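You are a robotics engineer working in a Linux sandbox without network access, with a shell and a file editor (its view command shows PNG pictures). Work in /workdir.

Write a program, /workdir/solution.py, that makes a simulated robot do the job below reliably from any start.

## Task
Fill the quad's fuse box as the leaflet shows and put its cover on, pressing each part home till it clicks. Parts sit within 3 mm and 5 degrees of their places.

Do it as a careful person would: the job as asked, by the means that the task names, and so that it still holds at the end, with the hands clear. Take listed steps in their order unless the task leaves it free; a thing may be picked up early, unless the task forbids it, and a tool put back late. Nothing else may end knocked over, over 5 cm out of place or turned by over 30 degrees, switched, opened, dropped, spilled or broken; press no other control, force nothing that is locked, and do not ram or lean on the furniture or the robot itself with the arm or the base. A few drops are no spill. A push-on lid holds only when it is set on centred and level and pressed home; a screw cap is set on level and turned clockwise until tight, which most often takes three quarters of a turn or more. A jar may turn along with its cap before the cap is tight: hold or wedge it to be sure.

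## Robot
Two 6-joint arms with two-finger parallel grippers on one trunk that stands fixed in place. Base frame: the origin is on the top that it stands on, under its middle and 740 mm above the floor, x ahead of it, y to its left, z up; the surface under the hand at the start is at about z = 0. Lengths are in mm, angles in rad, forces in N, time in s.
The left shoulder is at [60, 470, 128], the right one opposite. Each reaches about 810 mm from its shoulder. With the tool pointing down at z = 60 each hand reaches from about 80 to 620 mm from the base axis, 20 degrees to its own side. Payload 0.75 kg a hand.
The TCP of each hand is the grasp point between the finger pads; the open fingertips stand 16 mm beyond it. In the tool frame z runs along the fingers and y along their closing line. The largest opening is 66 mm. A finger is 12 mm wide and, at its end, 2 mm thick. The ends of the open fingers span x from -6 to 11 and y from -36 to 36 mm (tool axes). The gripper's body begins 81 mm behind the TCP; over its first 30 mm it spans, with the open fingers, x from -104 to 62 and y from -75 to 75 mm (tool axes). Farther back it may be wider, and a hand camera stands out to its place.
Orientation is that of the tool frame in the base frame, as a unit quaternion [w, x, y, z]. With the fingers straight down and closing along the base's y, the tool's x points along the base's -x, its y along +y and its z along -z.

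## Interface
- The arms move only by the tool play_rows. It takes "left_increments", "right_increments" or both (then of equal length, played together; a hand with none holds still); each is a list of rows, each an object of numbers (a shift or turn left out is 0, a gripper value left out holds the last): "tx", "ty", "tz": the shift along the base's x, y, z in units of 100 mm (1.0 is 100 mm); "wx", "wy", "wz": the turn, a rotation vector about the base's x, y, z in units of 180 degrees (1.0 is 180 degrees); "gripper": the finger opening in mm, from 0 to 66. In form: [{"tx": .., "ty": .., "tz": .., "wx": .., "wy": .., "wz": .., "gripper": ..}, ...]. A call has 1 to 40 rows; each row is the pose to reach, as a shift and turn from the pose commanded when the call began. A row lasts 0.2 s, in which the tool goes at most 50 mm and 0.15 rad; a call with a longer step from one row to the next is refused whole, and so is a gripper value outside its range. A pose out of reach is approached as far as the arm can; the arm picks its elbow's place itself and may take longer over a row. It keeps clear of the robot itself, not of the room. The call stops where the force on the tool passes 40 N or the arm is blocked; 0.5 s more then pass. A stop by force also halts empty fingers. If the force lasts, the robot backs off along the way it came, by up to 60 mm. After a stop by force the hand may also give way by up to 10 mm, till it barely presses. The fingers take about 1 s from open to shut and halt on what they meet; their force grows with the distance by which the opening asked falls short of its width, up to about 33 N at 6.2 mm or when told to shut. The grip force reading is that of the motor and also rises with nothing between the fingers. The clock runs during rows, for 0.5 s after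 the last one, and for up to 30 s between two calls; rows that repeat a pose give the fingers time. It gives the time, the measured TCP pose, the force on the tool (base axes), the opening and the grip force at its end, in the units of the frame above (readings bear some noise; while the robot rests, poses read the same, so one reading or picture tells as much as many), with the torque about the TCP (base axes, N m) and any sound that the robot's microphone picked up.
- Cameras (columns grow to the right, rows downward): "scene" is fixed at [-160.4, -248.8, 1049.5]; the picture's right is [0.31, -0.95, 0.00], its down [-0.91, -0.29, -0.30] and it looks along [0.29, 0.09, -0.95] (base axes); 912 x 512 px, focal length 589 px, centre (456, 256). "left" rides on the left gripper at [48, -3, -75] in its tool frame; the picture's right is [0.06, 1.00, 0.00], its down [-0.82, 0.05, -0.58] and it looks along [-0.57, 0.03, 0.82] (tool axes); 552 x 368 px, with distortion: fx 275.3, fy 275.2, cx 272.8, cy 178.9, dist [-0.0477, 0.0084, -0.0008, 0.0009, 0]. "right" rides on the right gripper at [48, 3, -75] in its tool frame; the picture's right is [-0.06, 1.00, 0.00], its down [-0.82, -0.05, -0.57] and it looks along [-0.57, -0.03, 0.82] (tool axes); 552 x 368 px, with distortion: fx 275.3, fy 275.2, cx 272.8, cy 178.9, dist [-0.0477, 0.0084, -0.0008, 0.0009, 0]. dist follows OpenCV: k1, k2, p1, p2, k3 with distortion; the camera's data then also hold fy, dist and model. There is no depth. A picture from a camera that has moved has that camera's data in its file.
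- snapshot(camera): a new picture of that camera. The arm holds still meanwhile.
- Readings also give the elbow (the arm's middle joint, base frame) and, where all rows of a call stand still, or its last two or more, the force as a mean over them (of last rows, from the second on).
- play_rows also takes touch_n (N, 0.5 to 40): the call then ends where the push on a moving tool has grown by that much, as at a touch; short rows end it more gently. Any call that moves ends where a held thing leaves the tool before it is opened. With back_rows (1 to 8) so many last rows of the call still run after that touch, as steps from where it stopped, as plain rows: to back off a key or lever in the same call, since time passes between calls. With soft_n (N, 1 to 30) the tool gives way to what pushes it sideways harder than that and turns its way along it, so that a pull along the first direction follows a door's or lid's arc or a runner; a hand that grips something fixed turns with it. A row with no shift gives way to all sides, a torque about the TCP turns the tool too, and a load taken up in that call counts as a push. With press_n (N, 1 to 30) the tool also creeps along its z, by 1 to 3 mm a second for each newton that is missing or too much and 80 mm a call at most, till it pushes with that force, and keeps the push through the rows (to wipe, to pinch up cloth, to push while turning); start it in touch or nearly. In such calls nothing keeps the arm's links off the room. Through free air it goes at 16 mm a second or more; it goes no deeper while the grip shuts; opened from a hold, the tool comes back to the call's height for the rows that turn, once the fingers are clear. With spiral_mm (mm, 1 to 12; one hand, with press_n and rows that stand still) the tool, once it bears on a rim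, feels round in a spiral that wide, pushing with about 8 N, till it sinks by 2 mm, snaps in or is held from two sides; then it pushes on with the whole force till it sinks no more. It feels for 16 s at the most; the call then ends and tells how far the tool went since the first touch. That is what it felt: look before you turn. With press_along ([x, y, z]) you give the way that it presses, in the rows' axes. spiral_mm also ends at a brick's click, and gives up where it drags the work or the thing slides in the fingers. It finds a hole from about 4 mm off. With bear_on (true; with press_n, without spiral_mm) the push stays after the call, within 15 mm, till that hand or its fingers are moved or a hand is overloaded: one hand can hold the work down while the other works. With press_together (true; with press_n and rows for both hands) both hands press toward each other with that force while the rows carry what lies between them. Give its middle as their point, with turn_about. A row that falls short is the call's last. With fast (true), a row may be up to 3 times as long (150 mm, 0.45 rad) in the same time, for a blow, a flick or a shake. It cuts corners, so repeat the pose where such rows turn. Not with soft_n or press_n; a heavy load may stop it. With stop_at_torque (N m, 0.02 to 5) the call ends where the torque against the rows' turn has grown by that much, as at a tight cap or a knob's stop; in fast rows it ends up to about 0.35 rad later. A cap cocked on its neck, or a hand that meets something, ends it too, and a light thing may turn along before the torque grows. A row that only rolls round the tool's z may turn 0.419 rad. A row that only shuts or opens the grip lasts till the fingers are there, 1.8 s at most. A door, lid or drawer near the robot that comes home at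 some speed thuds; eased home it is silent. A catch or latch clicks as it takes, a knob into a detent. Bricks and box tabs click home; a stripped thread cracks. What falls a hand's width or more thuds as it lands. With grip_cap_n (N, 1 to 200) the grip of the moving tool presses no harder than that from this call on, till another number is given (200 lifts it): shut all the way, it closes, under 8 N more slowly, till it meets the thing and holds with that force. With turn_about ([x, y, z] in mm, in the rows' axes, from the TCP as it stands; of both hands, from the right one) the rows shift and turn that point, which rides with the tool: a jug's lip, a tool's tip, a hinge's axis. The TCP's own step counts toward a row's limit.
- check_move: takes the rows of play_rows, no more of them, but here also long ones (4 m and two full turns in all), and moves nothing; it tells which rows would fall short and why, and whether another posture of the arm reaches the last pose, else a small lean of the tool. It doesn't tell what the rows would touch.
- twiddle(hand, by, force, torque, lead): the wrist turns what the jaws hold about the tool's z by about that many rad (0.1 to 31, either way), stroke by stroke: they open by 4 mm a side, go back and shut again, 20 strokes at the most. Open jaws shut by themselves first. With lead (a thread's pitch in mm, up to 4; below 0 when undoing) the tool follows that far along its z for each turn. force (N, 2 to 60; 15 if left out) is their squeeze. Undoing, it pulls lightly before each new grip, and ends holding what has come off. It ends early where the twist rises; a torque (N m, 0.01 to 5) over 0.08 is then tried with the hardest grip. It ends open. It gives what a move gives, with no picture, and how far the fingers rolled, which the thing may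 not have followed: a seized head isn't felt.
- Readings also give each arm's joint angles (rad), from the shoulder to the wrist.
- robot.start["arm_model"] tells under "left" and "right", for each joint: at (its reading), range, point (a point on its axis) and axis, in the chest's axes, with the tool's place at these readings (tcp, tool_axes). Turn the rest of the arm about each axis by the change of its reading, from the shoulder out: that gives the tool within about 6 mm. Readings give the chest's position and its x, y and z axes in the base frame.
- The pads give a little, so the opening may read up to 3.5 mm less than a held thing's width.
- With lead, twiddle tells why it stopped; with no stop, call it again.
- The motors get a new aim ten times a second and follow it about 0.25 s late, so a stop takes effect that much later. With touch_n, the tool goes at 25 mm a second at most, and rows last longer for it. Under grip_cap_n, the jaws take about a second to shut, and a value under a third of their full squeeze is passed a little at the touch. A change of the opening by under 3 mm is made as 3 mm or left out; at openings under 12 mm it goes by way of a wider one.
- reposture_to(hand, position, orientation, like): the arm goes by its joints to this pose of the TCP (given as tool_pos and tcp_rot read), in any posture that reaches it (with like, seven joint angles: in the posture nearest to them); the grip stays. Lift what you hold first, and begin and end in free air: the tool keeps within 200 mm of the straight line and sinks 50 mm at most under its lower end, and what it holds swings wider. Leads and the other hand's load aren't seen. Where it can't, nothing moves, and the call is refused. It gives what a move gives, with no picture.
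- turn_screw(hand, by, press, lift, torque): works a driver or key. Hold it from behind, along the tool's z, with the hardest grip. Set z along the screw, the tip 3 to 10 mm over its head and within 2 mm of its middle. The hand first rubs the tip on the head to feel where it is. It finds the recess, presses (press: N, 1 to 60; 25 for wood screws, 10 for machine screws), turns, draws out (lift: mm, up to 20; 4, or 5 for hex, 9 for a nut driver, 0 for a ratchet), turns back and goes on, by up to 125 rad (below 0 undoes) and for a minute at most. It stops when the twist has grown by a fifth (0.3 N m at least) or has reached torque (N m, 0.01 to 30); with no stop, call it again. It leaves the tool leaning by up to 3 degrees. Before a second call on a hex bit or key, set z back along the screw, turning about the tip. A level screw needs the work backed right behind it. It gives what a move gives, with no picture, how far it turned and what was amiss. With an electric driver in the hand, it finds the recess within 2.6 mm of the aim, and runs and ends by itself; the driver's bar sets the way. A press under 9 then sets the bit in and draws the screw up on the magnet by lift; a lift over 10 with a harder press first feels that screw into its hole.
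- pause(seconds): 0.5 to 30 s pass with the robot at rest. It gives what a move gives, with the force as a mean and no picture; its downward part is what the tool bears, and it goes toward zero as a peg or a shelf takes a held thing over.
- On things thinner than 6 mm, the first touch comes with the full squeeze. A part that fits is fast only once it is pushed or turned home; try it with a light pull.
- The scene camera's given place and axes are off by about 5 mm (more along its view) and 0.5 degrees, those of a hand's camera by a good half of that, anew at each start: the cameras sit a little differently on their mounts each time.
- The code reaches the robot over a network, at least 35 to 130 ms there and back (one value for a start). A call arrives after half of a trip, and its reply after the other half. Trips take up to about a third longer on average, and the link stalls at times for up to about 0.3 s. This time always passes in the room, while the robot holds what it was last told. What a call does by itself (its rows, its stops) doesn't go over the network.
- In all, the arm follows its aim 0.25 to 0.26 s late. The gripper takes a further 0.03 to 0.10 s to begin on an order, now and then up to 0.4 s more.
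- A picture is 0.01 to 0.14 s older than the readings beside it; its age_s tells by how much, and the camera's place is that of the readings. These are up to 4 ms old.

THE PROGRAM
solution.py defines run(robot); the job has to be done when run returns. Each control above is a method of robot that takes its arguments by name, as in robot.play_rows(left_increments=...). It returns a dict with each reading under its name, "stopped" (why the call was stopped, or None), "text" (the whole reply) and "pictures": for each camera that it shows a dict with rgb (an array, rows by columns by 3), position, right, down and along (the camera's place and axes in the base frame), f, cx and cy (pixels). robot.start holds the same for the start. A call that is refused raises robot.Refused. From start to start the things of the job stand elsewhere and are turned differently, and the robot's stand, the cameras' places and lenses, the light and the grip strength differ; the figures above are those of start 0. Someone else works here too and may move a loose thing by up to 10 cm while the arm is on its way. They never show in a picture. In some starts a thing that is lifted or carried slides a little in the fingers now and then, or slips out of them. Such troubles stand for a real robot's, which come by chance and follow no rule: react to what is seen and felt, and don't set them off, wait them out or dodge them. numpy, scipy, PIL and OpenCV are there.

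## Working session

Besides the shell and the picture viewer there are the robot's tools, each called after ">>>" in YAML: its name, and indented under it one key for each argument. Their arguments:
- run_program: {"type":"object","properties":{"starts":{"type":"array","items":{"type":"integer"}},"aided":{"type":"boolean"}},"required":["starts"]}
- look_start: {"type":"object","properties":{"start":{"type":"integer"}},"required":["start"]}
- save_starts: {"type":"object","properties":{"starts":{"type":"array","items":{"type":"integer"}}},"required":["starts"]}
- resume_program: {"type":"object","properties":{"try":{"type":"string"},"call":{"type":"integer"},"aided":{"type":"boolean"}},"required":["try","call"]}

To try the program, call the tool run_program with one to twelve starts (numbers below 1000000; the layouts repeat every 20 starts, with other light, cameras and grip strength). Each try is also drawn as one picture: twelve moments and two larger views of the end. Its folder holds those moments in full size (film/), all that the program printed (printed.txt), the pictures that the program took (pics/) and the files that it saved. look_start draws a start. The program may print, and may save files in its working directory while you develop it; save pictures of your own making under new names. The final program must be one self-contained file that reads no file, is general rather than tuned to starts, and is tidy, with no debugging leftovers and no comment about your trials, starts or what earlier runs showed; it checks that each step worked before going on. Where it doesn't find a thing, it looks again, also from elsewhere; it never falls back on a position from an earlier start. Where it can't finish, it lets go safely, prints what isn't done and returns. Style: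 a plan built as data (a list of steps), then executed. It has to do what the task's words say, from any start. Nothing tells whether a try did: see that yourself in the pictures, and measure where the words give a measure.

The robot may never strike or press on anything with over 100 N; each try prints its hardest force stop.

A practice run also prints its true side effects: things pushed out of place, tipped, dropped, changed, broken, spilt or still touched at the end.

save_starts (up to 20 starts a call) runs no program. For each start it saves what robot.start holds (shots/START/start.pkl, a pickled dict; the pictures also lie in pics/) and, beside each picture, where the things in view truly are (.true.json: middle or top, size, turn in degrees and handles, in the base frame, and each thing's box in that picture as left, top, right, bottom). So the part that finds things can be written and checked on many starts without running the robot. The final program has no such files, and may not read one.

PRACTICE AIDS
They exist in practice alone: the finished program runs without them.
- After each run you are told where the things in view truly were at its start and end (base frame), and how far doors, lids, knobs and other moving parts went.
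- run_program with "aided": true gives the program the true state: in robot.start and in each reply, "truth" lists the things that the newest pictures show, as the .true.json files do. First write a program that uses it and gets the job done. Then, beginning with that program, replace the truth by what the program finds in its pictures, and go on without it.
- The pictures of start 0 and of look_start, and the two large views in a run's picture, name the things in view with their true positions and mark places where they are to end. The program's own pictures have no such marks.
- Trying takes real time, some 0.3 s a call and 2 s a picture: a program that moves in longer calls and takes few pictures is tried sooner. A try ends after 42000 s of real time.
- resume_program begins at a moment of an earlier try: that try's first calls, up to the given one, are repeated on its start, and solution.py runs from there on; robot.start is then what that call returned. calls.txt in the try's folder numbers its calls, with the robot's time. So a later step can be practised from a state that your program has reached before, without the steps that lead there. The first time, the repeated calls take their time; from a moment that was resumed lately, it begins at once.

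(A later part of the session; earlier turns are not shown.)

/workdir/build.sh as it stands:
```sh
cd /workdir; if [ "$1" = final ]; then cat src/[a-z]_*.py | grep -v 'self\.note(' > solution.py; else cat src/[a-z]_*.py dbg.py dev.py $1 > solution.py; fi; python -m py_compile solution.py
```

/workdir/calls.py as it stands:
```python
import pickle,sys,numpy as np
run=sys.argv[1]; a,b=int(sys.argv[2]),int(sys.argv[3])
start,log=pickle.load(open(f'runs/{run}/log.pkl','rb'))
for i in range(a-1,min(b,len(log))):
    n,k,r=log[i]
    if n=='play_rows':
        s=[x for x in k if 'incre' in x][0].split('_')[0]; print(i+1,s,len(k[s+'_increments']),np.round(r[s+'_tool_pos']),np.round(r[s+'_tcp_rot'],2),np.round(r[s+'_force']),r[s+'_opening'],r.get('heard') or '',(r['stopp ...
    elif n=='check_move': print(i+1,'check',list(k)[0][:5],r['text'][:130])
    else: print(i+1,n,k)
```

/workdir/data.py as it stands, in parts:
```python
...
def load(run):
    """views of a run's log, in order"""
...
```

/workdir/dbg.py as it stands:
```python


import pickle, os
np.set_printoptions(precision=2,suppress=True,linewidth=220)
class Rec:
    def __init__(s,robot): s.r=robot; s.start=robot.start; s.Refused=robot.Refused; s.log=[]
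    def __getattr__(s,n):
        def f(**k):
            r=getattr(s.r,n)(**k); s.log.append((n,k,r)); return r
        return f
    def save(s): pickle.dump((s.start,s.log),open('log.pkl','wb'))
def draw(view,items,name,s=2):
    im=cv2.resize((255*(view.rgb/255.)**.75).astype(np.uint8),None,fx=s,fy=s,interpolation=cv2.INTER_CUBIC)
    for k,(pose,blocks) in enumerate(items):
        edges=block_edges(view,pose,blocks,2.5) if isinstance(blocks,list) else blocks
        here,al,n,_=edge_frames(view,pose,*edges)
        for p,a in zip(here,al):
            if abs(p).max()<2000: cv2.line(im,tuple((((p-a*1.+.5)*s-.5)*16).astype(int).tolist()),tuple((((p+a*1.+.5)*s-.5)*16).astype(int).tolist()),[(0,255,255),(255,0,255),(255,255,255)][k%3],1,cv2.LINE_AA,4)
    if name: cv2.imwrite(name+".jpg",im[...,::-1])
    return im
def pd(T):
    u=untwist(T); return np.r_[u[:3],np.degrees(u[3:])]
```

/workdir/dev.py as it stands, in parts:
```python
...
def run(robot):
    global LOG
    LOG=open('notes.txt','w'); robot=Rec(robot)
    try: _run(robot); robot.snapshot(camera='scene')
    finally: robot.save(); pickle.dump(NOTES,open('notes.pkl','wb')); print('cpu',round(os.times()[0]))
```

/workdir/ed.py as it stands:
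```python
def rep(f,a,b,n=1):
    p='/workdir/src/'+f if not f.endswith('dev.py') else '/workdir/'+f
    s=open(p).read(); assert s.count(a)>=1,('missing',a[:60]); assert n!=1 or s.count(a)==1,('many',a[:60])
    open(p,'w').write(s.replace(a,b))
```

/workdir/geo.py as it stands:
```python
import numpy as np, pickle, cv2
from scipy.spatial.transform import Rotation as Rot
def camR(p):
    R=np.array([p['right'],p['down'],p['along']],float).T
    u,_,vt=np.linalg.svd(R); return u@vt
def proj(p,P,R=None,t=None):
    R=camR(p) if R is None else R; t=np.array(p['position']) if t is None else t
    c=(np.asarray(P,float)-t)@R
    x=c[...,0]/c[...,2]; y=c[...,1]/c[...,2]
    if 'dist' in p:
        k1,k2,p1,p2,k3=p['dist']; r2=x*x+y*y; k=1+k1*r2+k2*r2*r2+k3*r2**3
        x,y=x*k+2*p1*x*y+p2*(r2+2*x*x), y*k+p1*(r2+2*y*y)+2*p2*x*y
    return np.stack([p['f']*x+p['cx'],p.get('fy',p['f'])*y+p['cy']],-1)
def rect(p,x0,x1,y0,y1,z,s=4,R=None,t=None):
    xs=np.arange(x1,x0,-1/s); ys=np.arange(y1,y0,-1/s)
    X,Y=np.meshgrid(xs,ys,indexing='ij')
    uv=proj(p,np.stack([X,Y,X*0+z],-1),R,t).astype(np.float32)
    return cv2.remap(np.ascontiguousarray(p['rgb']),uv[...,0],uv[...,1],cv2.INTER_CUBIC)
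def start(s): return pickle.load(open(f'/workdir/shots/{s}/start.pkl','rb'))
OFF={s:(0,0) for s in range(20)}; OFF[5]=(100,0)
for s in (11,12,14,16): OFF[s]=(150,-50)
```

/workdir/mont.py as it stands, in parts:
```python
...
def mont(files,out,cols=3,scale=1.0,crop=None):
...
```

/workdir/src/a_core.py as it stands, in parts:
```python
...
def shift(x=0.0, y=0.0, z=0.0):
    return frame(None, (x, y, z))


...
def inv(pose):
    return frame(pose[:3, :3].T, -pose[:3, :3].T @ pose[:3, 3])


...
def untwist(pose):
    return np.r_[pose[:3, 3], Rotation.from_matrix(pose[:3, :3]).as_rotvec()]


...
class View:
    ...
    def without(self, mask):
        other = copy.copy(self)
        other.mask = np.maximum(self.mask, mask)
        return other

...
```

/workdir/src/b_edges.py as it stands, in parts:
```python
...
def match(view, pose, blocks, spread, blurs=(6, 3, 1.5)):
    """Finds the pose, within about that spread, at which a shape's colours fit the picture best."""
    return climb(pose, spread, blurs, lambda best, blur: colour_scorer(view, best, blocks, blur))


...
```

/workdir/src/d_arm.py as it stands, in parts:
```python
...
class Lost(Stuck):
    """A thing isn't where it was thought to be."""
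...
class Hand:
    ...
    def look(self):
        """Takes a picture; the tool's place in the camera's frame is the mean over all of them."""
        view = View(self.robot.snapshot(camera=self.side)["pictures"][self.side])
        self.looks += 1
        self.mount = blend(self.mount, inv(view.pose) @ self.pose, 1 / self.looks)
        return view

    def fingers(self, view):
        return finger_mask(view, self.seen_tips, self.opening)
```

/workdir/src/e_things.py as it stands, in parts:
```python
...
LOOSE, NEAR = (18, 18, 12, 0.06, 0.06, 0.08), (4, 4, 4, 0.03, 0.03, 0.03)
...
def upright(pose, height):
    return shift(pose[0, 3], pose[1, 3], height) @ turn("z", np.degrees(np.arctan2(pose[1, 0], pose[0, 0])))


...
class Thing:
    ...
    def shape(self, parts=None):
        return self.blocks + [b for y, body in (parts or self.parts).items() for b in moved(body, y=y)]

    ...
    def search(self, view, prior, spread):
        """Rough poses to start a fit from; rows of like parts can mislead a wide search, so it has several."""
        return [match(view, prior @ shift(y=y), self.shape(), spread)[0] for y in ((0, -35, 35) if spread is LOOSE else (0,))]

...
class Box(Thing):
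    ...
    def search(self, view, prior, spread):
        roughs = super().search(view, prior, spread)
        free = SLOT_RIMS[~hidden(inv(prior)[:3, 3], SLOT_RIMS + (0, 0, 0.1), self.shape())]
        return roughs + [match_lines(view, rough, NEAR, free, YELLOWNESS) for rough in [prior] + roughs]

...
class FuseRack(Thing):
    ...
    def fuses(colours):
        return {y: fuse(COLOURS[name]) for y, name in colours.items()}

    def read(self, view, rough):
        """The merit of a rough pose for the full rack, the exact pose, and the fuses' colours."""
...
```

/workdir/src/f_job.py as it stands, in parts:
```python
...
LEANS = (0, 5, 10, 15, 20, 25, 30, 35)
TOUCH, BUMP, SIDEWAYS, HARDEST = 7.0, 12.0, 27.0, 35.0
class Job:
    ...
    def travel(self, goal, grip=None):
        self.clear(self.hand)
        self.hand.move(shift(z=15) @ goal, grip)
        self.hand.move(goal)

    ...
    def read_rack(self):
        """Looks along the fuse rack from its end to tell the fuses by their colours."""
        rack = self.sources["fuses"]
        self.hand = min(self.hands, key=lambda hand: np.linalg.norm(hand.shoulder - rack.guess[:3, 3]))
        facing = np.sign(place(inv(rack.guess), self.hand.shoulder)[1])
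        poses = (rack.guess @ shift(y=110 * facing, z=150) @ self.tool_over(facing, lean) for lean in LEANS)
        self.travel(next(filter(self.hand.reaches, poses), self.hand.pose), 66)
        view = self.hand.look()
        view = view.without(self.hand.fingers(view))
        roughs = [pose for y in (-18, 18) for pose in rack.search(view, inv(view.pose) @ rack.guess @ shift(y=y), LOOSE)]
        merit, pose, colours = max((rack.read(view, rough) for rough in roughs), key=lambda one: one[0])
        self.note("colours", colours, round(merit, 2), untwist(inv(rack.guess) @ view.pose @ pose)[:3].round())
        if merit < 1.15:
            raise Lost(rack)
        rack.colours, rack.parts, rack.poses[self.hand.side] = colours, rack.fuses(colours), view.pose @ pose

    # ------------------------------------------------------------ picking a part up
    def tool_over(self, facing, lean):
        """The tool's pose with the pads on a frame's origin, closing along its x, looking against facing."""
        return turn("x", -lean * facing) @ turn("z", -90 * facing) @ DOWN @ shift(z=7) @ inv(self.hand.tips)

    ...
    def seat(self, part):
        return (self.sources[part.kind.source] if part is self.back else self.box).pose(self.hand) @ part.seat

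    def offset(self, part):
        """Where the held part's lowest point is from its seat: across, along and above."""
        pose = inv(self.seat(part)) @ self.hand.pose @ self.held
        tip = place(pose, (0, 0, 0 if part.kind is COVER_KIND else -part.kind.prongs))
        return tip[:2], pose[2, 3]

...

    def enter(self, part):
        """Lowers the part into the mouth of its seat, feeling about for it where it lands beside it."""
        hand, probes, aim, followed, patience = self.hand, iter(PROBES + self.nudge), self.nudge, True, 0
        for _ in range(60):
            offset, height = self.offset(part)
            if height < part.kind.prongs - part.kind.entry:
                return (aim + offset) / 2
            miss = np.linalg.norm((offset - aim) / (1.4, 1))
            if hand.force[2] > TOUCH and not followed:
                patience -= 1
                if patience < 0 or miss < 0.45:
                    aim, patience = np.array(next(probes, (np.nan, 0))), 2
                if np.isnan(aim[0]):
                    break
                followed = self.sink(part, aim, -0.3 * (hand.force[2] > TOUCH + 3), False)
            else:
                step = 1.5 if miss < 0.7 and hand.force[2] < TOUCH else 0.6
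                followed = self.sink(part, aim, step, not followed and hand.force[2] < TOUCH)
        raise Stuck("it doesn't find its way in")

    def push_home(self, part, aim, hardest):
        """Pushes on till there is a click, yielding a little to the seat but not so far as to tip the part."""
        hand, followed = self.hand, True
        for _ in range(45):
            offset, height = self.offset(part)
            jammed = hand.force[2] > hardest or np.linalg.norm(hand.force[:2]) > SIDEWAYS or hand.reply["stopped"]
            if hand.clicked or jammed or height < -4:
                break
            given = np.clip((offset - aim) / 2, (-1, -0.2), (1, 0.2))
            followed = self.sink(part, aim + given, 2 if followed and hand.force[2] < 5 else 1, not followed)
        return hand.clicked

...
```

```bash
cd /workdir; free -m; nproc; cat /sys/fs/cgroup/memory.max /sys/fs/cgroup/memory.peak /sys/fs/cgroup/memory.events 2>/dev/null; df -h . | tail -1; ls -la runs/023_start1001 | grep -v jpg; tail -3 runs/023_start1001/notes.txt; tail -3 runs/023_start1001/calls.txt; cat runs/023_start1001/printed.txt; tail -3 runs/023_start1004/notes.txt;  tail -2 runs/023_start1004/calls.txt; ls -la --time-style=full-iso runs/023_*/notes.txt
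```

```text
               total        used        free      shared  buff/cache   available
Mem:            3984         376        3032          13         810        3608
Swap:              0           0           0
2
/dev/vda        252G  6.7G   75G   9% /
total 11992
drwxr-xr-x  4 agent agent    4096 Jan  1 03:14 .
drwxr-xr-x 76 agent agent    4096 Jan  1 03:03 ..
-rw-r--r--  1 agent agent    5594 Jan  1  1970 calls.txt
drwxr-xr-x  2 agent agent    4096 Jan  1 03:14 film
-rw-r--r--  1 agent agent 1338768 Jan  1  1970 film.png
-rw-r--r--  1 agent agent   11590 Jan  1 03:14 notes.txt
drwxr-xr-x  2 agent agent    4096 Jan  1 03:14 pics
-rw-r--r--  1 agent agent       0 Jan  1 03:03 printed.txt
-rw-r--r--  1 agent agent   75350 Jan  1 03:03 solution.py
262 see fuse box m 2.67 w 1 sl 9/9 [ 0.3 -0.3 0.5 0. 0.1 -0.1]
262 hover [-1.2 -0.1] h 28.4 [-0.2 -0.2 0.3] [ 0. -1. 1.]
264 feel blue fuse s 0.80 S [-0.1 -0.2 -0.8 0.5 0.1 -0.2] 28.1
262 365.6 s snapshot
263 369.9 s play_rows
264 369.9 s snapshot
329 see fuse box m 2.61 w 1 sl 2/2 [-0.2 -0.5 -0.3 0.1 0.1 -0.1]
329 hover [0.8 0.3] h 24.5 [ 0.2 -0.2 -0. ] [ 0. -0. 2.]
333 feel winch relay s 0.75 S [-0. 1.4 0.4 0.6 -0. -0.1] 26.9
332 494.3 s play_rows
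333 494.4 s snapshot
-rw-r--r-- 1 agent agent 16859 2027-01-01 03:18:02.536895906 +0000 runs/023_start1000/notes.txt
-rw-r--r-- 1 agent agent 11590 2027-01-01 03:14:10.704886127 +0000 runs/023_start1001/notes.txt
-rw-r--r-- 1 agent agent 22054 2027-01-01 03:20:54.744903169 +0000 runs/023_start1002/notes.txt
-rw-r--r-- 1 agent agent 22219 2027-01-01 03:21:14.048903983 +0000 runs/023_start1003/notes.txt
-rw-r--r-- 1 agent agent 14548 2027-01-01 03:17:13.520893838 +0000 runs/023_start1004/notes.txt
-rw-r--r-- 1 agent agent 29589 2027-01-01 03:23:21.388909354 +0000 runs/023_start1005/notes.txt
-rw-r--r-- 1 agent agent 21473 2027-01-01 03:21:01.624903459 +0000 runs/023_start1006/notes.txt
-rw-r--r-- 1 agent agent 22241 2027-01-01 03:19:56.084900695 +0000 runs/023_start1007/notes.txt
-rw-r--r-- 1 agent agent 20203 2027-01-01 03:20:20.476901724 +0000 runs/023_start1008/notes.txt
-rw-r--r-- 1 agent agent 20832 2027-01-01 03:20:14.708901480 +0000 runs/023_start1009/notes.txt
-rw-r--r-- 1 agent agent  2730 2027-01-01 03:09:51.672875202 +0000 runs/023_start1011/notes.txt
-rw-r--r-- 1 agent agent 20803 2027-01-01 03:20:47.608902868 +0000 runs/023_start1012/notes.txt
```

```bash
cd /workdir && tail -14 runs/023_start1000/notes.txt | head -7; python calls.py 023_start1000 376 384; head -24 runs/023_start1011/notes.txt; head -14 runs/023_start1004/notes.txt
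```

```text
367 see fuse box m 2.53 w 4 sl 4/4 [ 1.4 0.8 -0.3 -0.2 -1. -0. ]
370 see relay rack m 1.50 w 4 sl 0/0 [ 2.3 -0. -0.2 1.6 -0.9 -0.1]
373 see relay rack m 1.53 w 4 sl 0/0 [-0.2 0. -0.1 -0.2 0. -0.1]
375 see relay rack m 1.58 w 4 sl 0/0 [-0.1 0.2 -0.5 0. 0. 0.1]
381 feel lamps relay s 0.85 [-0.2 1.9 0.8 -1.1 0.4 0. ] 26.9
381 lifted [ -20.2 -177.7] h 44.5 [ 0.2 0.5 -0.4] [ 1. -0. -3.]
382 fault it slipped out of the fingers
376 right 3 [ 103. -337.   38.] [-0.02 -0.69  0.72 -0.03] [ 1. -1.  2.] 41.9  
377 right 1 [ 103. -337.   37.] [-0.02 -0.69  0.72 -0.03] [ 1. -0.  6.] 26.9  
378 right 2 [ 102. -338.   44.] [-0.02 -0.7   0.72 -0.03] [ 2.  2. -5.] 26.9  
379 right 3 [ 104. -338.   54.] [-0.03 -0.69  0.72 -0.03] [-0.  1. -3.] 26.9  
380 right 6 [ 102. -338.   99.] [-0.02 -0.69  0.72 -0.03] [ 1. -0. -3.] 26.9  
381 snapshot {'camera': 'right'}
382 right 9 [ 120. -216.  118.] [-0.02 -0.7   0.72 -0.04] [-1. -2. -1.] 0.0  stopped in row 6 (right hand): the held thing left the tool; the commanded pose is now the measured one
383 right 4 [ 120. -216.  128.] [-0.02 -0.69  0.72 -0.04] [-0.  0. -3.] 0.0  
384 right 6 [ 120. -216.  173.] [-0.02 -0.69  0.72 -0.04] [ 0.  1. -2.] 0.0  
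3 survey fuse box None None [(0.87, 284, -152)]
3 survey fuse rack None None [(0.58, 279, -18)]
5 survey fuse rack left (220, 250, 15) [(0.68, 282, 1), (0.74, 280, 80), (0.64, 292, -53)]
8 survey fuse rack right (220, 250, 15) [(0.67, 295, 16)]
11 survey fuse rack left (220, 50, 0) [(0.63, 279, -3), (0.61, 275, 78), (0.6, 276, 37)]
11 survey relay rack None None []
11 survey relay rack left (220, 250, 15) []
11 survey relay rack right (220, 250, 15) [(0.81, 266, -366)]
15 colours {-100: 'blue', -60: 'orange', -20: 'yellow', 20: 'red', 60: 'white', 100: 'green'} 1.06 [ 4. 38. -4.]
15 fault the fuse rack isn't where it was seen
19 survey fuse rack None None [(0.57, 279, -20)]
21 survey fuse rack right (220, 50, 0) [(0.69, 292, 26), (0.66, 289, -16), (0.86, 292, 65)]
26 colours {-100: 'blue', -60: 'orange', -20: 'yellow', 20: 'red', 60: 'white', 100: 'green'} 0.75 [-16. 48. -7.]
26 fault the fuse rack isn't where it was seen
30 survey fuse rack None None []
32 survey fuse rack right (220, 50, 0) [(0.67, 291, 24), (0.66, 292, -13), (0.86, 292, 64)]
37 colours {-100: 'blue', -60: 'orange', -20: 'yellow', 20: 'red', 60: 'white', 100: 'green'} 0.93 [-14. 10. -6.]
37 fault the fuse rack isn't where it was seen
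41 survey fuse rack None None [(0.59, 279, -22)]
43 survey fuse rack right (220, 50, 0) [(0.67, 292, 28), (0.64, 291, -12), (0.85, 292, 66)]
48 colours {-100: 'blue', -60: 'orange', -20: 'yellow', 20: 'red', 60: 'white', 100: 'green'} 0.78 [-14. 8. -8.]
48 fault the fuse rack isn't where it was seen
52 survey fuse rack None None [(0.57, 279, -19)]
54 survey fuse rack right (220, 50, 0) [(0.68, 293, 28), (0.64, 292, -13), (0.86, 293, 68)]
3 survey fuse box None None [(0.56, 247, -274), (0.55, 281, -316), (0.6, 406, -470)]
5 survey fuse box left (220, 250, 15) [(0.82, 92, -82), (0.85, 96, -71)]
5 survey fuse rack None None [(0.58, 136, 31), (0.67, 128, 113)]
5 survey fuse rack left (220, 250, 15) [(0.61, 94, 60), (0.63, 101, 139)]
8 survey fuse rack right (220, 250, 15) [(0.76, 118, 123)]
8 survey relay rack None None [(0.56, 114, -264), (0.83, 107, -319)]
13 colours {-100: 'blue', -60: 'orange', -20: 'yellow', 20: 'red', 60: 'white', 100: 'green'} 0.87 [-3. 13. -2.]
13 fault the fuse rack isn't where it was seen
17 survey fuse rack None None [(0.61, 134, 31), (0.66, 131, 113)]
19 survey fuse rack right (220, 50, 0) [(0.61, 125, 95), (0.91, 125, 167), (0.55, 37, 101)]
24 colours {-100: 'orange', -60: 'yellow', -20: 'red', 20: 'white', 60: 'green', 100: 'blue'} 1.45 [-11. 5. 0.]
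28 see fuse box m 2.61 w 18 sl 18/18 [ 26.2 -15.9 2.4 1.4 2.8 -0.1]
31 see fuse rack m 1.87 w 4 sl 0/0 [12.2 -1.4 5.1 0.1 -0.2 0.4]
34 see fuse rack m 1.90 w 4 sl 0/0 [ 0.7 -0.6 0.6 -0.2 0. 0.1]
```

```bash
cd /workdir && dmesg 2>/dev/null | tail -5; ls -la runs/023_start1002/log.pkl; python - <<'E'
import pickle,numpy as np
start,log=pickle.load(open('/workdir/runs/023_start1000/log.pkl','rb'))
print([(n,list(r.get('pictures',{}))) for n,k,r in log[378:383]])
rows=log[381][1]['right_increments']
for r in rows: print({k:round(v,3) for k,v in r.items()})
open('/workdir/solution.py','w').write('''
import numpy as np
ROWS=%r
def run(robot):
    last={k:0 for k in ROWS[0]}
    for row in ROWS:
        for part in (0,1):
            r=robot.play_rows(right_increments=[{k:(row[k]-last[k])/2 for k in row}])
            print(r['text'].split(chr(10))[0],np.round(r['right_tool_pos']),np.round(r['right_force']),r['right_opening'],r['right_grasp_force'],[(t['centre'],t['tilt']) for t in r.get('truth',[]) if 'relay' in t['name']][-1:],r['stopped'])
        last=row
        if r['stopped']: break
'''%rows)
E
```

```text
-rw-r--r-- 1 agent agent 63794570 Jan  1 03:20 runs/023_start1002/log.pkl
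[('play_rows', []), ('play_rows', []), ('snapshot', ['right']), ('play_rows', []), ('play_rows', [])]
{'tx': 0.01, 'ty': 0.066, 'tz': -0.014, 'wx': -0.004, 'wy': 0.001, 'wz': 0.0}
{'tx': 0.032, 'ty': 0.23, 'tz': 0.013, 'wx': -0.004, 'wy': 0.001, 'wz': 0.0}
{'tx': 0.065, 'ty': 0.466, 'tz': 0.052, 'wx': -0.004, 'wy': 0.0, 'wz': 0.001}
{'tx': 0.103, 'ty': 0.747, 'tz': 0.097, 'wx': -0.005, 'wy': 0.0, 'wz': 0.001}
{'tx': 0.142, 'ty': 1.032, 'tz': 0.146, 'wx': -0.007, 'wy': 0.0, 'wz': 0.001}
{'tx': 0.18, 'ty': 1.312, 'tz': 0.191, 'wx': -0.007, 'wy': -0.0, 'wz': 0.002}
{'tx': 0.213, 'ty': 1.549, 'tz': 0.228, 'wx': -0.007, 'wy': -0.001, 'wz': 0.002}
{'tx': 0.236, 'ty': 1.712, 'tz': 0.254, 'wx': -0.008, 'wy': -0.001, 'wz': 0.002}
{'tx': 0.244, 'ty': 1.773, 'tz': 0.263, 'wx': -0.008, 'wy': -0.001, 'wz': 0.002}
```

>>> resume_program:
  try: "023_start1000"
  call: 381
  aided: true

```text
start 1000: the program ran to its end; ended at 541 s after 18 calls; force stops 0; side effects: fb relay is still touched; picture: runs/024_start1000/film.png
truly, at the start (base frame, mm): yellow maxi fuse middle [128.0, 100.0, 23.0], turned -90.0 degrees; green maxi fuse middle [128.0, 220.0, 23.0], turned -90.0 degrees; orange maxi fuse middle [128.0, 60.0, 23.0], turned -90.0 degrees; red maxi fuse middle [128.0, 140.0, 23.0], turned -90.0 degrees; blue maxi fuse middle [128.0, 260.0, 23.0], turned -90.0 degrees; cube relay middle [103.0, -281.0, 26.0], turned -90.0 degrees; cube relay middle [103.0, -339.0, 26.0], turned -90.0 degrees; clear fuse cover middle [194.0, -312.0, 23.0], turned -105.0 degrees; fuse box leaflet middle [396.0, -359.0, 133.0], turned -79.0 degrees; white maxi fuse middle [128.0, 180.0, 23.0], turned -90.0 degrees
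truly, at the end (base frame, mm): yellow maxi fuse middle [127.0, -47.0, 39.0], turned -90.0 degrees; green maxi fuse middle [128.0, -101.0, 38.0], turned -90.0 degrees; orange maxi fuse middle [127.0, -83.0, 38.0], turned -90.0 degrees; red maxi fuse middle [127.0, -29.0, 38.0], turned -90.0 degrees; blue maxi fuse middle [127.0, -65.0, 38.0], turned -90.0 degrees; cube relay middle [128.0, -129.0, 40.0], turned -90.0 degrees; cube relay middle [127.0, -163.0, 114.0], turned -90.0 degrees; clear fuse cover middle [194.0, -312.0, 23.0], turned -105.0 degrees; fuse box leaflet middle [396.0, -359.0, 133.0], turned -79.0 degrees; white maxi fuse middle [128.0, 180.0, 23.0], turned -90.0 degrees; flashlight middle [438.0, 485.0, 22.0], turned -35.0 degrees
t: 527.4 [ 103. -336.  101.] [-0. -3. -1.] 26.9 26.9 [([103.0, -338.0, 90.0], 1)] None
t: 528.2 [ 103. -332.  100.] [-0. -3. -1.] 26.9 26.5 [([103.0, -334.0, 90.0], 0)] None
t: 529.0 [ 104. -325.  102.] [-0. -2. -2.] 26.9 26.6 [([104.0, -327.0, 91.0], 0)] None
t: 529.8 [ 106. -316.  103.] [-1. -3. -2.] 26.9 26.8 [([105.0, -318.0, 92.0], 0)] None
t: 530.6 [ 107. -304.  104.] [-1. -4. -1.] 26.9 26.6 [([107.0, -306.0, 94.0], 0)] None
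t: 531.5 [ 109. -292.  107.] [-1. -4. -0.] 26.9 26.8 [([109.0, -294.0, 94.0], 2)] None
t: 532.3 [ 111. -278.  109.] [ 0. -4. -1.] 26.9 27.4 [([111.0, -281.0, 96.0], 2)] None
t: 533.1 [ 114. -265.  111.] [-0. -3. -1.] 26.9 27.2 [([113.0, -267.0, 98.0], 2)] None
t: 533.9 [ 115. -249.  114.] [ 0. -3. -0.] 26.9 26.3 [([115.0, -251.0, 100.0], 3)] None
t: 534.6 [ 117. -235.  116.] [-1. -4. -1.] 26.9 28.0 [([117.0, -237.0, 103.0], 2)] None
t: 535.4 [ 119. -221.  118.] [-1. -4. -2.] 26.9 26.9 [([118.0, -223.0, 105.0], 3)] None
t: 536.2 [ 121. -208.  120.] [ 0. -3. -1.] 26.9 27.3 [([121.0, -210.0, 107.0], 2)] None
t: 537.0 [ 123. -196.  122.] [-0. -4. -2.] 26.9 26.9 [([123.0, -198.0, 109.0], 3)] None
t: 537.8 [ 124. -183.  124.] [-0. -3. -2.] 26.9 26.9 [([124.0, -185.0, 111.0], 3)] None
t: 538.6 [ 126. -175.  125.] [-0. -4. -2.] 26.9 27.0 [([126.0, -177.0, 112.0], 3)] None
t: 539.4 [ 127. -167.  126.] [-0. -4. -1.] 26.9 27.4 [([127.0, -169.0, 113.0], 3)] None
t: 540.1 [ 127. -164.  127.] [-2. -4. -2.] 26.9 27.2 [([127.0, -166.0, 114.0], 3)] None
t: 540.9 [ 127. -161.  127.] [-1. -4. -1.] 26.9 27.0 [([127.0, -163.0, 114.0], 3)] None
```

```bash
cd /workdir && ls runs/023_start1000/film runs/023_start1000/pics | tail -22 | tr '\n' ' '; cat mont.py; cat data.py; python - <<'E'
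import cv2,glob
f=sorted(glob.glob('/workdir/runs/023_start1000/pics/*scene.png'))[-1]
im=cv2.imread(f); print(f)
cv2.imwrite('/workdir/v/a.png',cv2.resize(im[150:450,330:730],None,fx=3,fy=3,interpolation=cv2.INTER_CUBIC))
E
```

```text
357_right.json 357_right.png 360_right.json 360_right.png 362_right.json 362_right.png 371_right.json 371_right.png 386_right.json 386_right.png 410_right.json 410_right.png 414_right.json 414_right.png 417_right.json 417_right.png 419_right.json 419_right.png 425_right.json 425_right.png 432_scene.json 432_scene.png import sys
from PIL import Image, ImageDraw
def mont(files,out,cols=3,scale=1.0,crop=None):
    ims=[]
    for f in files:
        im=Image.open(f).convert('RGB') if isinstance(f,str) else Image.fromarray(f)
        if crop: im=im.crop(crop)
        im=im.resize((int(im.width*scale),int(im.height*scale)),Image.LANCZOS)
        if isinstance(f,str): ImageDraw.Draw(im).text((3,3),f.split('/')[-1],fill=(255,255,0))
        ims.append(im)
    w=max(i.width for i in ims);h=max(i.height for i in ims)
    cols=min(cols,len(ims))
    W=Image.new('RGB',(w*cols,h*((len(ims)+cols-1)//cols)))
    for i,im in enumerate(ims): W.paste(im,((i%cols)*w,(i//cols)*h))
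    W.save(out)
if __name__=='__main__':
    mont(sys.argv[4:],sys.argv[1],int(sys.argv[2]),float(sys.argv[3]))
import pickle,glob,time,sys
for f in sorted(glob.glob('/workdir/src/[a-z]_*.py')): exec(compile(open(f).read(),f,'exec'))
exec(open('/workdir/dbg.py').read())
from geo import OFF
from mont import mont
def load(run):
    """views of a run's log, in order"""
    start,log=pickle.load(open(f'/workdir/runs/{run}/log.pkl','rb'))
    tips={}
    for side in ('left','right'):
        v=View(start['pictures'][side]); tool=inv(v.pose)@reading_pose(start,side)
        P,s=find_fingers(v,tool@TIP,start[side+'_opening']); tips[side]=inv(tool)@P
    last=start; out=[]
    for i,(n,k,r) in enumerate(log):
        if n=='snapshot':
            side=k['camera']; v=View(r['pictures'][side]); v.side=side; v.truth=r.get('truth'); v.call=i
            if side=='scene': v.mask=np.zeros((v.height,v.width),np.float32)
            else:
                v.tool=inv(v.pose)@reading_pose(last,side); v.opening=last[side+'_opening']; v.tips=tips[side]; v.mask=finger_mask(v,v.tool@tips[side],v.opening); v.reply=last
            out.append(v)
        elif 'left_tool_pos' in r: last=r
    return out
/workdir/runs/023_start1000/pics/432_scene.png
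```

View /workdir/v/a.png

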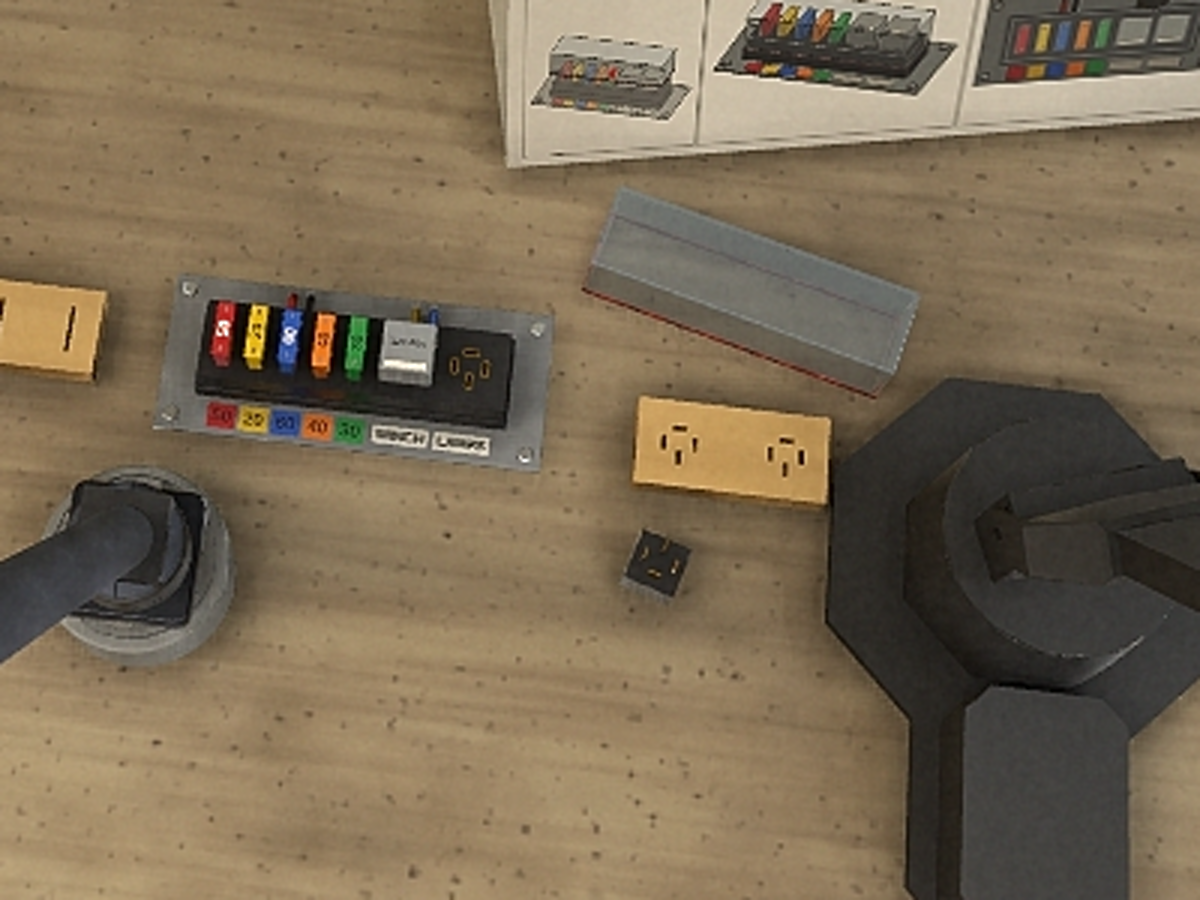

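```bash
cd /workdir && ls runs/023_start1011/pics/*.png | head -14 | tr '\n' ' '; python - <<'E'
exec(open('data.py').read())
vs=load('023_start1011')
print([(v.call,v.side) for v in vs][:10])
mont([v.rgb.astype(np.uint8)[:368,:552] if v.side!='scene' else cv2.resize(v.rgb.astype(np.uint8)[:,:768],(552,368)) for v in vs[:9] if v.call not in (18,)][:8],'v/a.png',3,0.85)
E
```

```text
runs/023_start1011/pics/000_left.png runs/023_start1011/pics/000_right.png runs/023_start1011/pics/000_scene.png runs/023_start1011/pics/005_scene.png runs/023_start1011/pics/008_left.png runs/023_start1011/pics/012_right.png runs/023_start1011/pics/016_left.png runs/023_start1011/pics/021_left.png runs/023_start1011/pics/027_scene.png runs/023_start1011/pics/030_right.png runs/023_start1011/pics/036_left.png runs/023_start1011/pics/042_scene.png runs/023_start1011/pics/045_right.png runs/023_start1011/pics/051_left.png [(2, 'scene'), (4, 'left'), (7, 'right'), (10, 'left'), (14, 'left'), (18, 'scene'), (20, 'right'), (25, 'left'), (29, 'scene'), (31, 'right')]
```

View /workdir/v/a.png

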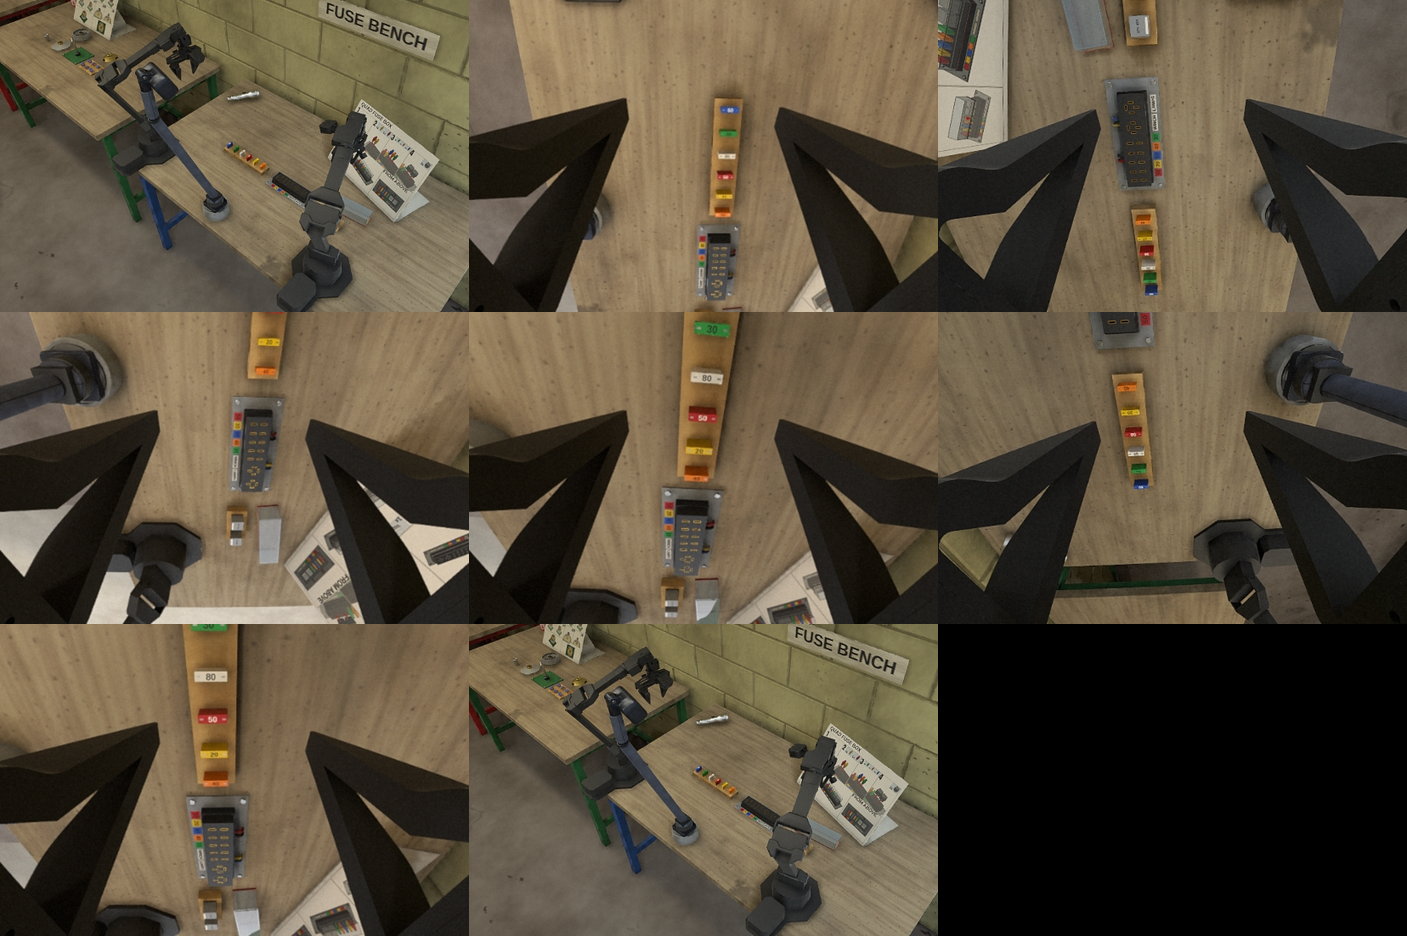

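```bash
cd /workdir && python - <<'E'
from ed import rep
rep('f_job.py','''        poses = (rack.guess @ shift(y=110 * facing, z=150) @ self.tool_over(facing, lean) for lean in LEANS)
        self.travel(next(filter(self.hand.reaches, poses), self.hand.pose), 66)
        view = self.hand.look()
        view = view.without(self.hand.fingers(view))
        roughs = [pose for y in (-18, 18) for pose in rack.search(view, inv(view.pose) @ rack.guess @ shift(y=y), LOOSE)]
        merit, pose, colours = max((rack.read(view, rough) for rough in roughs), key=lambda one: one[0])
        self.note("colours", colours, round(merit, 2), untwist(inv(rack.guess) @ view.pose @ pose)[:3].round())
        if merit < 1.15:
            raise Lost(rack)
        rack.colours, rack.parts, rack.poses[self.hand.side] = colours, rack.fuses(colours), view.pose @ pose
''','''        for back in (100, 160, 40):
            over = rack.guess @ shift(y=back * facing, z=160)
            poses = (over @ self.tool_over(facing, lean) for lean in (-15, 0, 15, 30))
            self.travel(next(filter(self.hand.reaches, poses), self.hand.pose), 66)
            view = self.hand.look()
            view = view.without(self.hand.fingers(view))
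            priors = [inv(view.pose) @ rack.guess @ shift(y=y) for y in range(-90, 91, 20)]
            reads = [rack.read(view, match(view, prior, rack.shape(), LOOSE)[0]) for prior in priors]
            merit, pose, colours = max(reads, key=lambda one: one[0])
            self.note("colours", colours, round(merit, 2), untwist(inv(rack.guess) @ view.pose @ pose)[:3].round(), [round(r[0], 2) for r in reads])
            if merit > 1.15:
                rack.colours, rack.parts, rack.poses[self.hand.side] = colours, rack.fuses(colours), view.pose @ pose
                rack.guess = upright(view.pose @ pose, rack.height)
                return
        raise Lost(rack)
''')
E
grep -h colours runs/023*/notes.txt | awk '{print $14,$15,$16,$17,$18}' | tr '\n' ';'; echo; awk '$1>=522 && $1<=550' runs/023_start1005/notes.txt; awk '$1>=578 && $1<=588' runs/023_start1005/notes.txt; awk '$1>=612' runs/023_start1005/notes.txt | tail -12
```

```text
'blue'} 1.43 [-7. 10. -4.];'blue'} 1.43 [-5. 4. -4.];'blue'} 1.44 [-5. 0. -4.];'blue'} 1.47 [-2. 18. 2.];'green'} 0.87 [-3. 13. -2.];'blue'} 1.45 [-11. 5. 0.];'blue'} 1.61 [-3. -6. -7.];'blue'} 1.54 [ 5. 44.;'blue'} 1.68 [24. 2. -0.];'blue'} 1.48 [-11. 26. 8.];'blue'} 1.4 [ 4. 5.;'green'} 1.06 [ 4. 38.;'green'} 0.75 [-16. 48. -7.];'green'} 0.93 [-14. 10. -6.];'green'} 0.78 [-14. 8. -8.];'green'} 1.05 [-16. 45. -4.];'green'} 0.94 [-16. 46. -3.];'green'} 1.03 [-16. 43. -3.];'green'} 1.0 [-15. 48. -5.];'blue'} 1.46 [-2. 38. -5.];
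522 sink [0. 0.] [ 0. -0.6] h 16.6 [-0.2 0. 0.2] [-1. -1. 2.]
523 sink [0. 0.] [0.7 0.2] h 15.2 [ 0. 0.1 -0.3] [-1. -0. 2.]
524 sink [0. 0.] [0. 0.7] h 14.5 [0.2 0.1 0.1] [-0. 1. 3.]
525 sink [0. 0.] [0.2 1.5] h 13.4 [ 0.3 -0.3 -0.1] [0. 2. 3.]
526 sink [0. 0.] [-0.3 1.5] h 12.6 [ 0.3 0.1 -0.4] [0. 5. 2.]
527 sink [0. 0.] [-0.4 1.5] h 12.1 [ 0.4 0.1 -0.4] [ 2. 10. 2.]
528 sink [0. 0.] [-0.2 1.4] h 11.7 [ 0.2 -0. -0.3] [ 2. 13. -0.]
529 sink [0. 0.] [-0.3 1.3] h 11.5 [ 0.2 -0. -0.3] [ 3. 15. -1.]
530 sink [0. 0.] [-0.3 1.2] h 11.3 [ 0.2 -0. -0.3] [ 2. 17. -1.]
531 sink [0. 0.] [-0.2 0.7] h 10.6 [ 0. -0. -0.1] [ 2. 15. -1.]
532 shifted s 0.91 [ 0.1 -0.8 -0.1] [ 0.9 0.1 -0.6]
533 sink [-0.1 0.5] [-0.4 0.6] h 9.0 [ 0.2 -0. 0.2] [ 3. 16. 0.]
534 sink [-0.2 0.5] [-0.2 -0.2] h 6.6 [-0.1 -0. 0.4] [ 1. 13. 1.]
535 sink [-0.2 0.1] [-0.2 -0.3] h 6.5 [-0.1 -0. 0.4] [ 0. 12. 7.]
536 sink [-0.2 0.1] [-0.3 -0.2] h 6.2 [-0. -0.1 0.4] [ 1. 12. 13.]
537 sink [-0.2 0.1] [-0.7 0.4] h 5.3 [ 0.2 -0. 0.4] [ 1. 13. 13.]
538 sink [-0.4 0.3] [-0.4 0.6] h 4.6 [-0.1 -0. 0.4] [-2. 8. 10.]
539 sink [-0.2 0.5] [0.1 1.1] h 2.7 [ 0.3 -0.1 0.3] [ 1. 14. 12.]
540 sink [-0. 0.5] [0. 1.2] h 2.4 [0. 0.1 0.2] [-2. 8. 9.]
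541 sink [-0. 0.5] [0.2 1.1] h 2.3 [ 0. -0. 0.3] [-0. 15. 15.]
542 sink [0.1 0.5] [0.3 1.7] h 1.0 [ 0.3 -0.1 0. ] [ 1. 18. 16.]
543 sink [0.1 0.5] [0.4 1.7] h 1.0 [ 0.3 -0.3 0. ] [ 4. 21. 15.]
544 sink [0.2 0.5] [0.3 1.7] h 1.0 [ 0.3 -0.1 0. ] [ 5. 23. 18.]
545 sink [0.1 0.5] [0.3 1.7] h 0.9 [ 0.4 -0. 0. ] [ 5. 25. 19.]
546 sink [0.1 0.5] [0.4 1.7] h 0.9 [ 0.4 -0. 0. ] [ 4. 27. 21.]
547 relaxed [-0. 1.8] h 0.8 [ 0.4 -0. 0. ] [0. 1. 2.]
547 fault it doesn't click
578 sink [ 0.1 -0. ] [-0. 0.1] h 7.7 [ 0. 0.2 -0.1] [-1. -2. 11.]
579 sink [ 0.1 -0.1] [-0.3 0.7] h 4.5 [ 0.1 -0.1 0. ] [ 2. 7. 14.]
580 sink [-0.1 0. ] [-0.1 1.6] h 3.4 [ 0.3 -0.2 0. ] [ 2. 11. 13.]
581 sink [0. 0.] [-0.2 1.8] h 2.9 [0.5 0. 0. ] [ 3. 13. 11.]
582 sink [0. 0.] [-0.2 1.8] h 2.9 [0.5 0. 0. ] [ 2. 12. 11.]
583 sink [0. 0.] [-0.1 1.8] h 2.7 [0.3 0.1 0. ] [ 1. 12. 13.]
584 sink [0. 0.] [-0.1 1.8] h 2.5 [0.3 0.1 0. ] [ 4. 21. 3.]
585 sink [0. 0.] [-0. 1.8] h 2.5 [ 0.3 -0.1 0. ] [ 6. 25. 5.]
586 sink [0.1 0. ] [0. 1.6] h 2.5 [ 0.2 -0.2 0. ] [ 8. 29. 9.]
587 relaxed [0.2 1.9] h 2.6 [ 0.3 -0.2 -0.2] [-1. -2. 2.]
587 fault it doesn't click
618 sink [0. 0.6] [-0.2 1.5] h 2.5 [0.3 0.2 0. ] [ 5. 16. 11.]
619 sink [-0.1 0.6] [-0.1 1.4] h 2.4 [ 0.3 -0.1 0. ] [ 5. 15. 13.]
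620 sink [-0. 0.6] [0. 1.4] h 2.3 [ 0.3 -0.4 0. ] [ 4. 15. 15.]
621 sink [0. 0.6] [-0.3 1.5] h 1.5 [0. 0.2 0.2] [ 1. 10. 13.]
622 sink [-0.2 0.6] [-0.5 1.6] h 1.3 [0.3 0.2 0.2] [ 4. 20. 9.]
623 sink [-0.3 0.6] [-0.3 1.5] h 1.2 [ 0.2 -0.2 0.1] [ 3. 16. 17.]
624 sink [-0.2 0.6] [-0.3 1.5] h 1.1 [ 0.2 -0.3 0.1] [ 2. 18. 21.]
625 sink [-0.2 0.6] [-0.2 1.5] h 1.1 [ 0.2 -0.3 0.1] [ 2. 19. 23.]
626 sink [-0.1 0.6] [-0.4 1.6] h 1.0 [0.3 0.2 0. ] [ 3. 22. 23.]
627 sink [-0.2 0.6] [-0.3 1.5] h 1.0 [0.3 0.2 0. ] [ 3. 20. 23.]
628 sink [-0.2 0.6] [0.4 2.1] h 0.0 [ 0.3 -0.2 0.2] [ 4. 22. 25.] snap
629 relaxed [-0.2 2.3] h -0.5 [0.3 0.2 0. ] [-2. -2. -6.]
```

```bash
cd /workdir && python - <<'E'
from ed import rep
rep('f_job.py','''    def enter(self, part):''','''    def eased(self, part, aim):
        """Gives up an aim that the seat pushes back against."""
        force = (self.hand.force @ self.seat(part)[:3, :3])[:2]
        excess = force - np.clip(force, -TOUCH, TOUCH)
        return np.where(excess == 0, aim, self.offset(part)[0] + np.clip(0.1 * excess, -0.8, 0.8))

    def enter(self, part):''')
rep('f_job.py','''            miss = np.linalg.norm((offset - aim) / (1.4, 1))
''','''            aim = self.eased(part, aim)
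            miss = np.linalg.norm((offset - aim) / (1.4, 1))
''')
rep('f_job.py','''            given = np.clip(''','''            aim = self.eased(part, aim)
            given = np.clip(''')
s=open('dbg.py').read()
s=s.replace("s.log=[]","s.log=[]; s.f=open('log.tmp','wb')").replace("s.log.append((n,k,r))","s.log.append(n); pickle.dump((n,k,r),s.f)")
s=s.replace("def save(s): pickle.dump((s.start,s.log),open('log.pkl','wb'))","def save(s):\n        s.f.close(); f=open('log.tmp','rb'); pickle.dump((s.start,[pickle.load(f) for _ in s.log]),open('log.pkl','wb')); os.remove('log.tmp')")
open('dbg.py','w').write(s)
rep('dev.py',"finally: robot.save();","finally: import resource; print('MB',resource.getrusage(0).ru_maxrss//1024,end=' '); robot.save();")
E
sh build.sh
```

```text
(no output)
```

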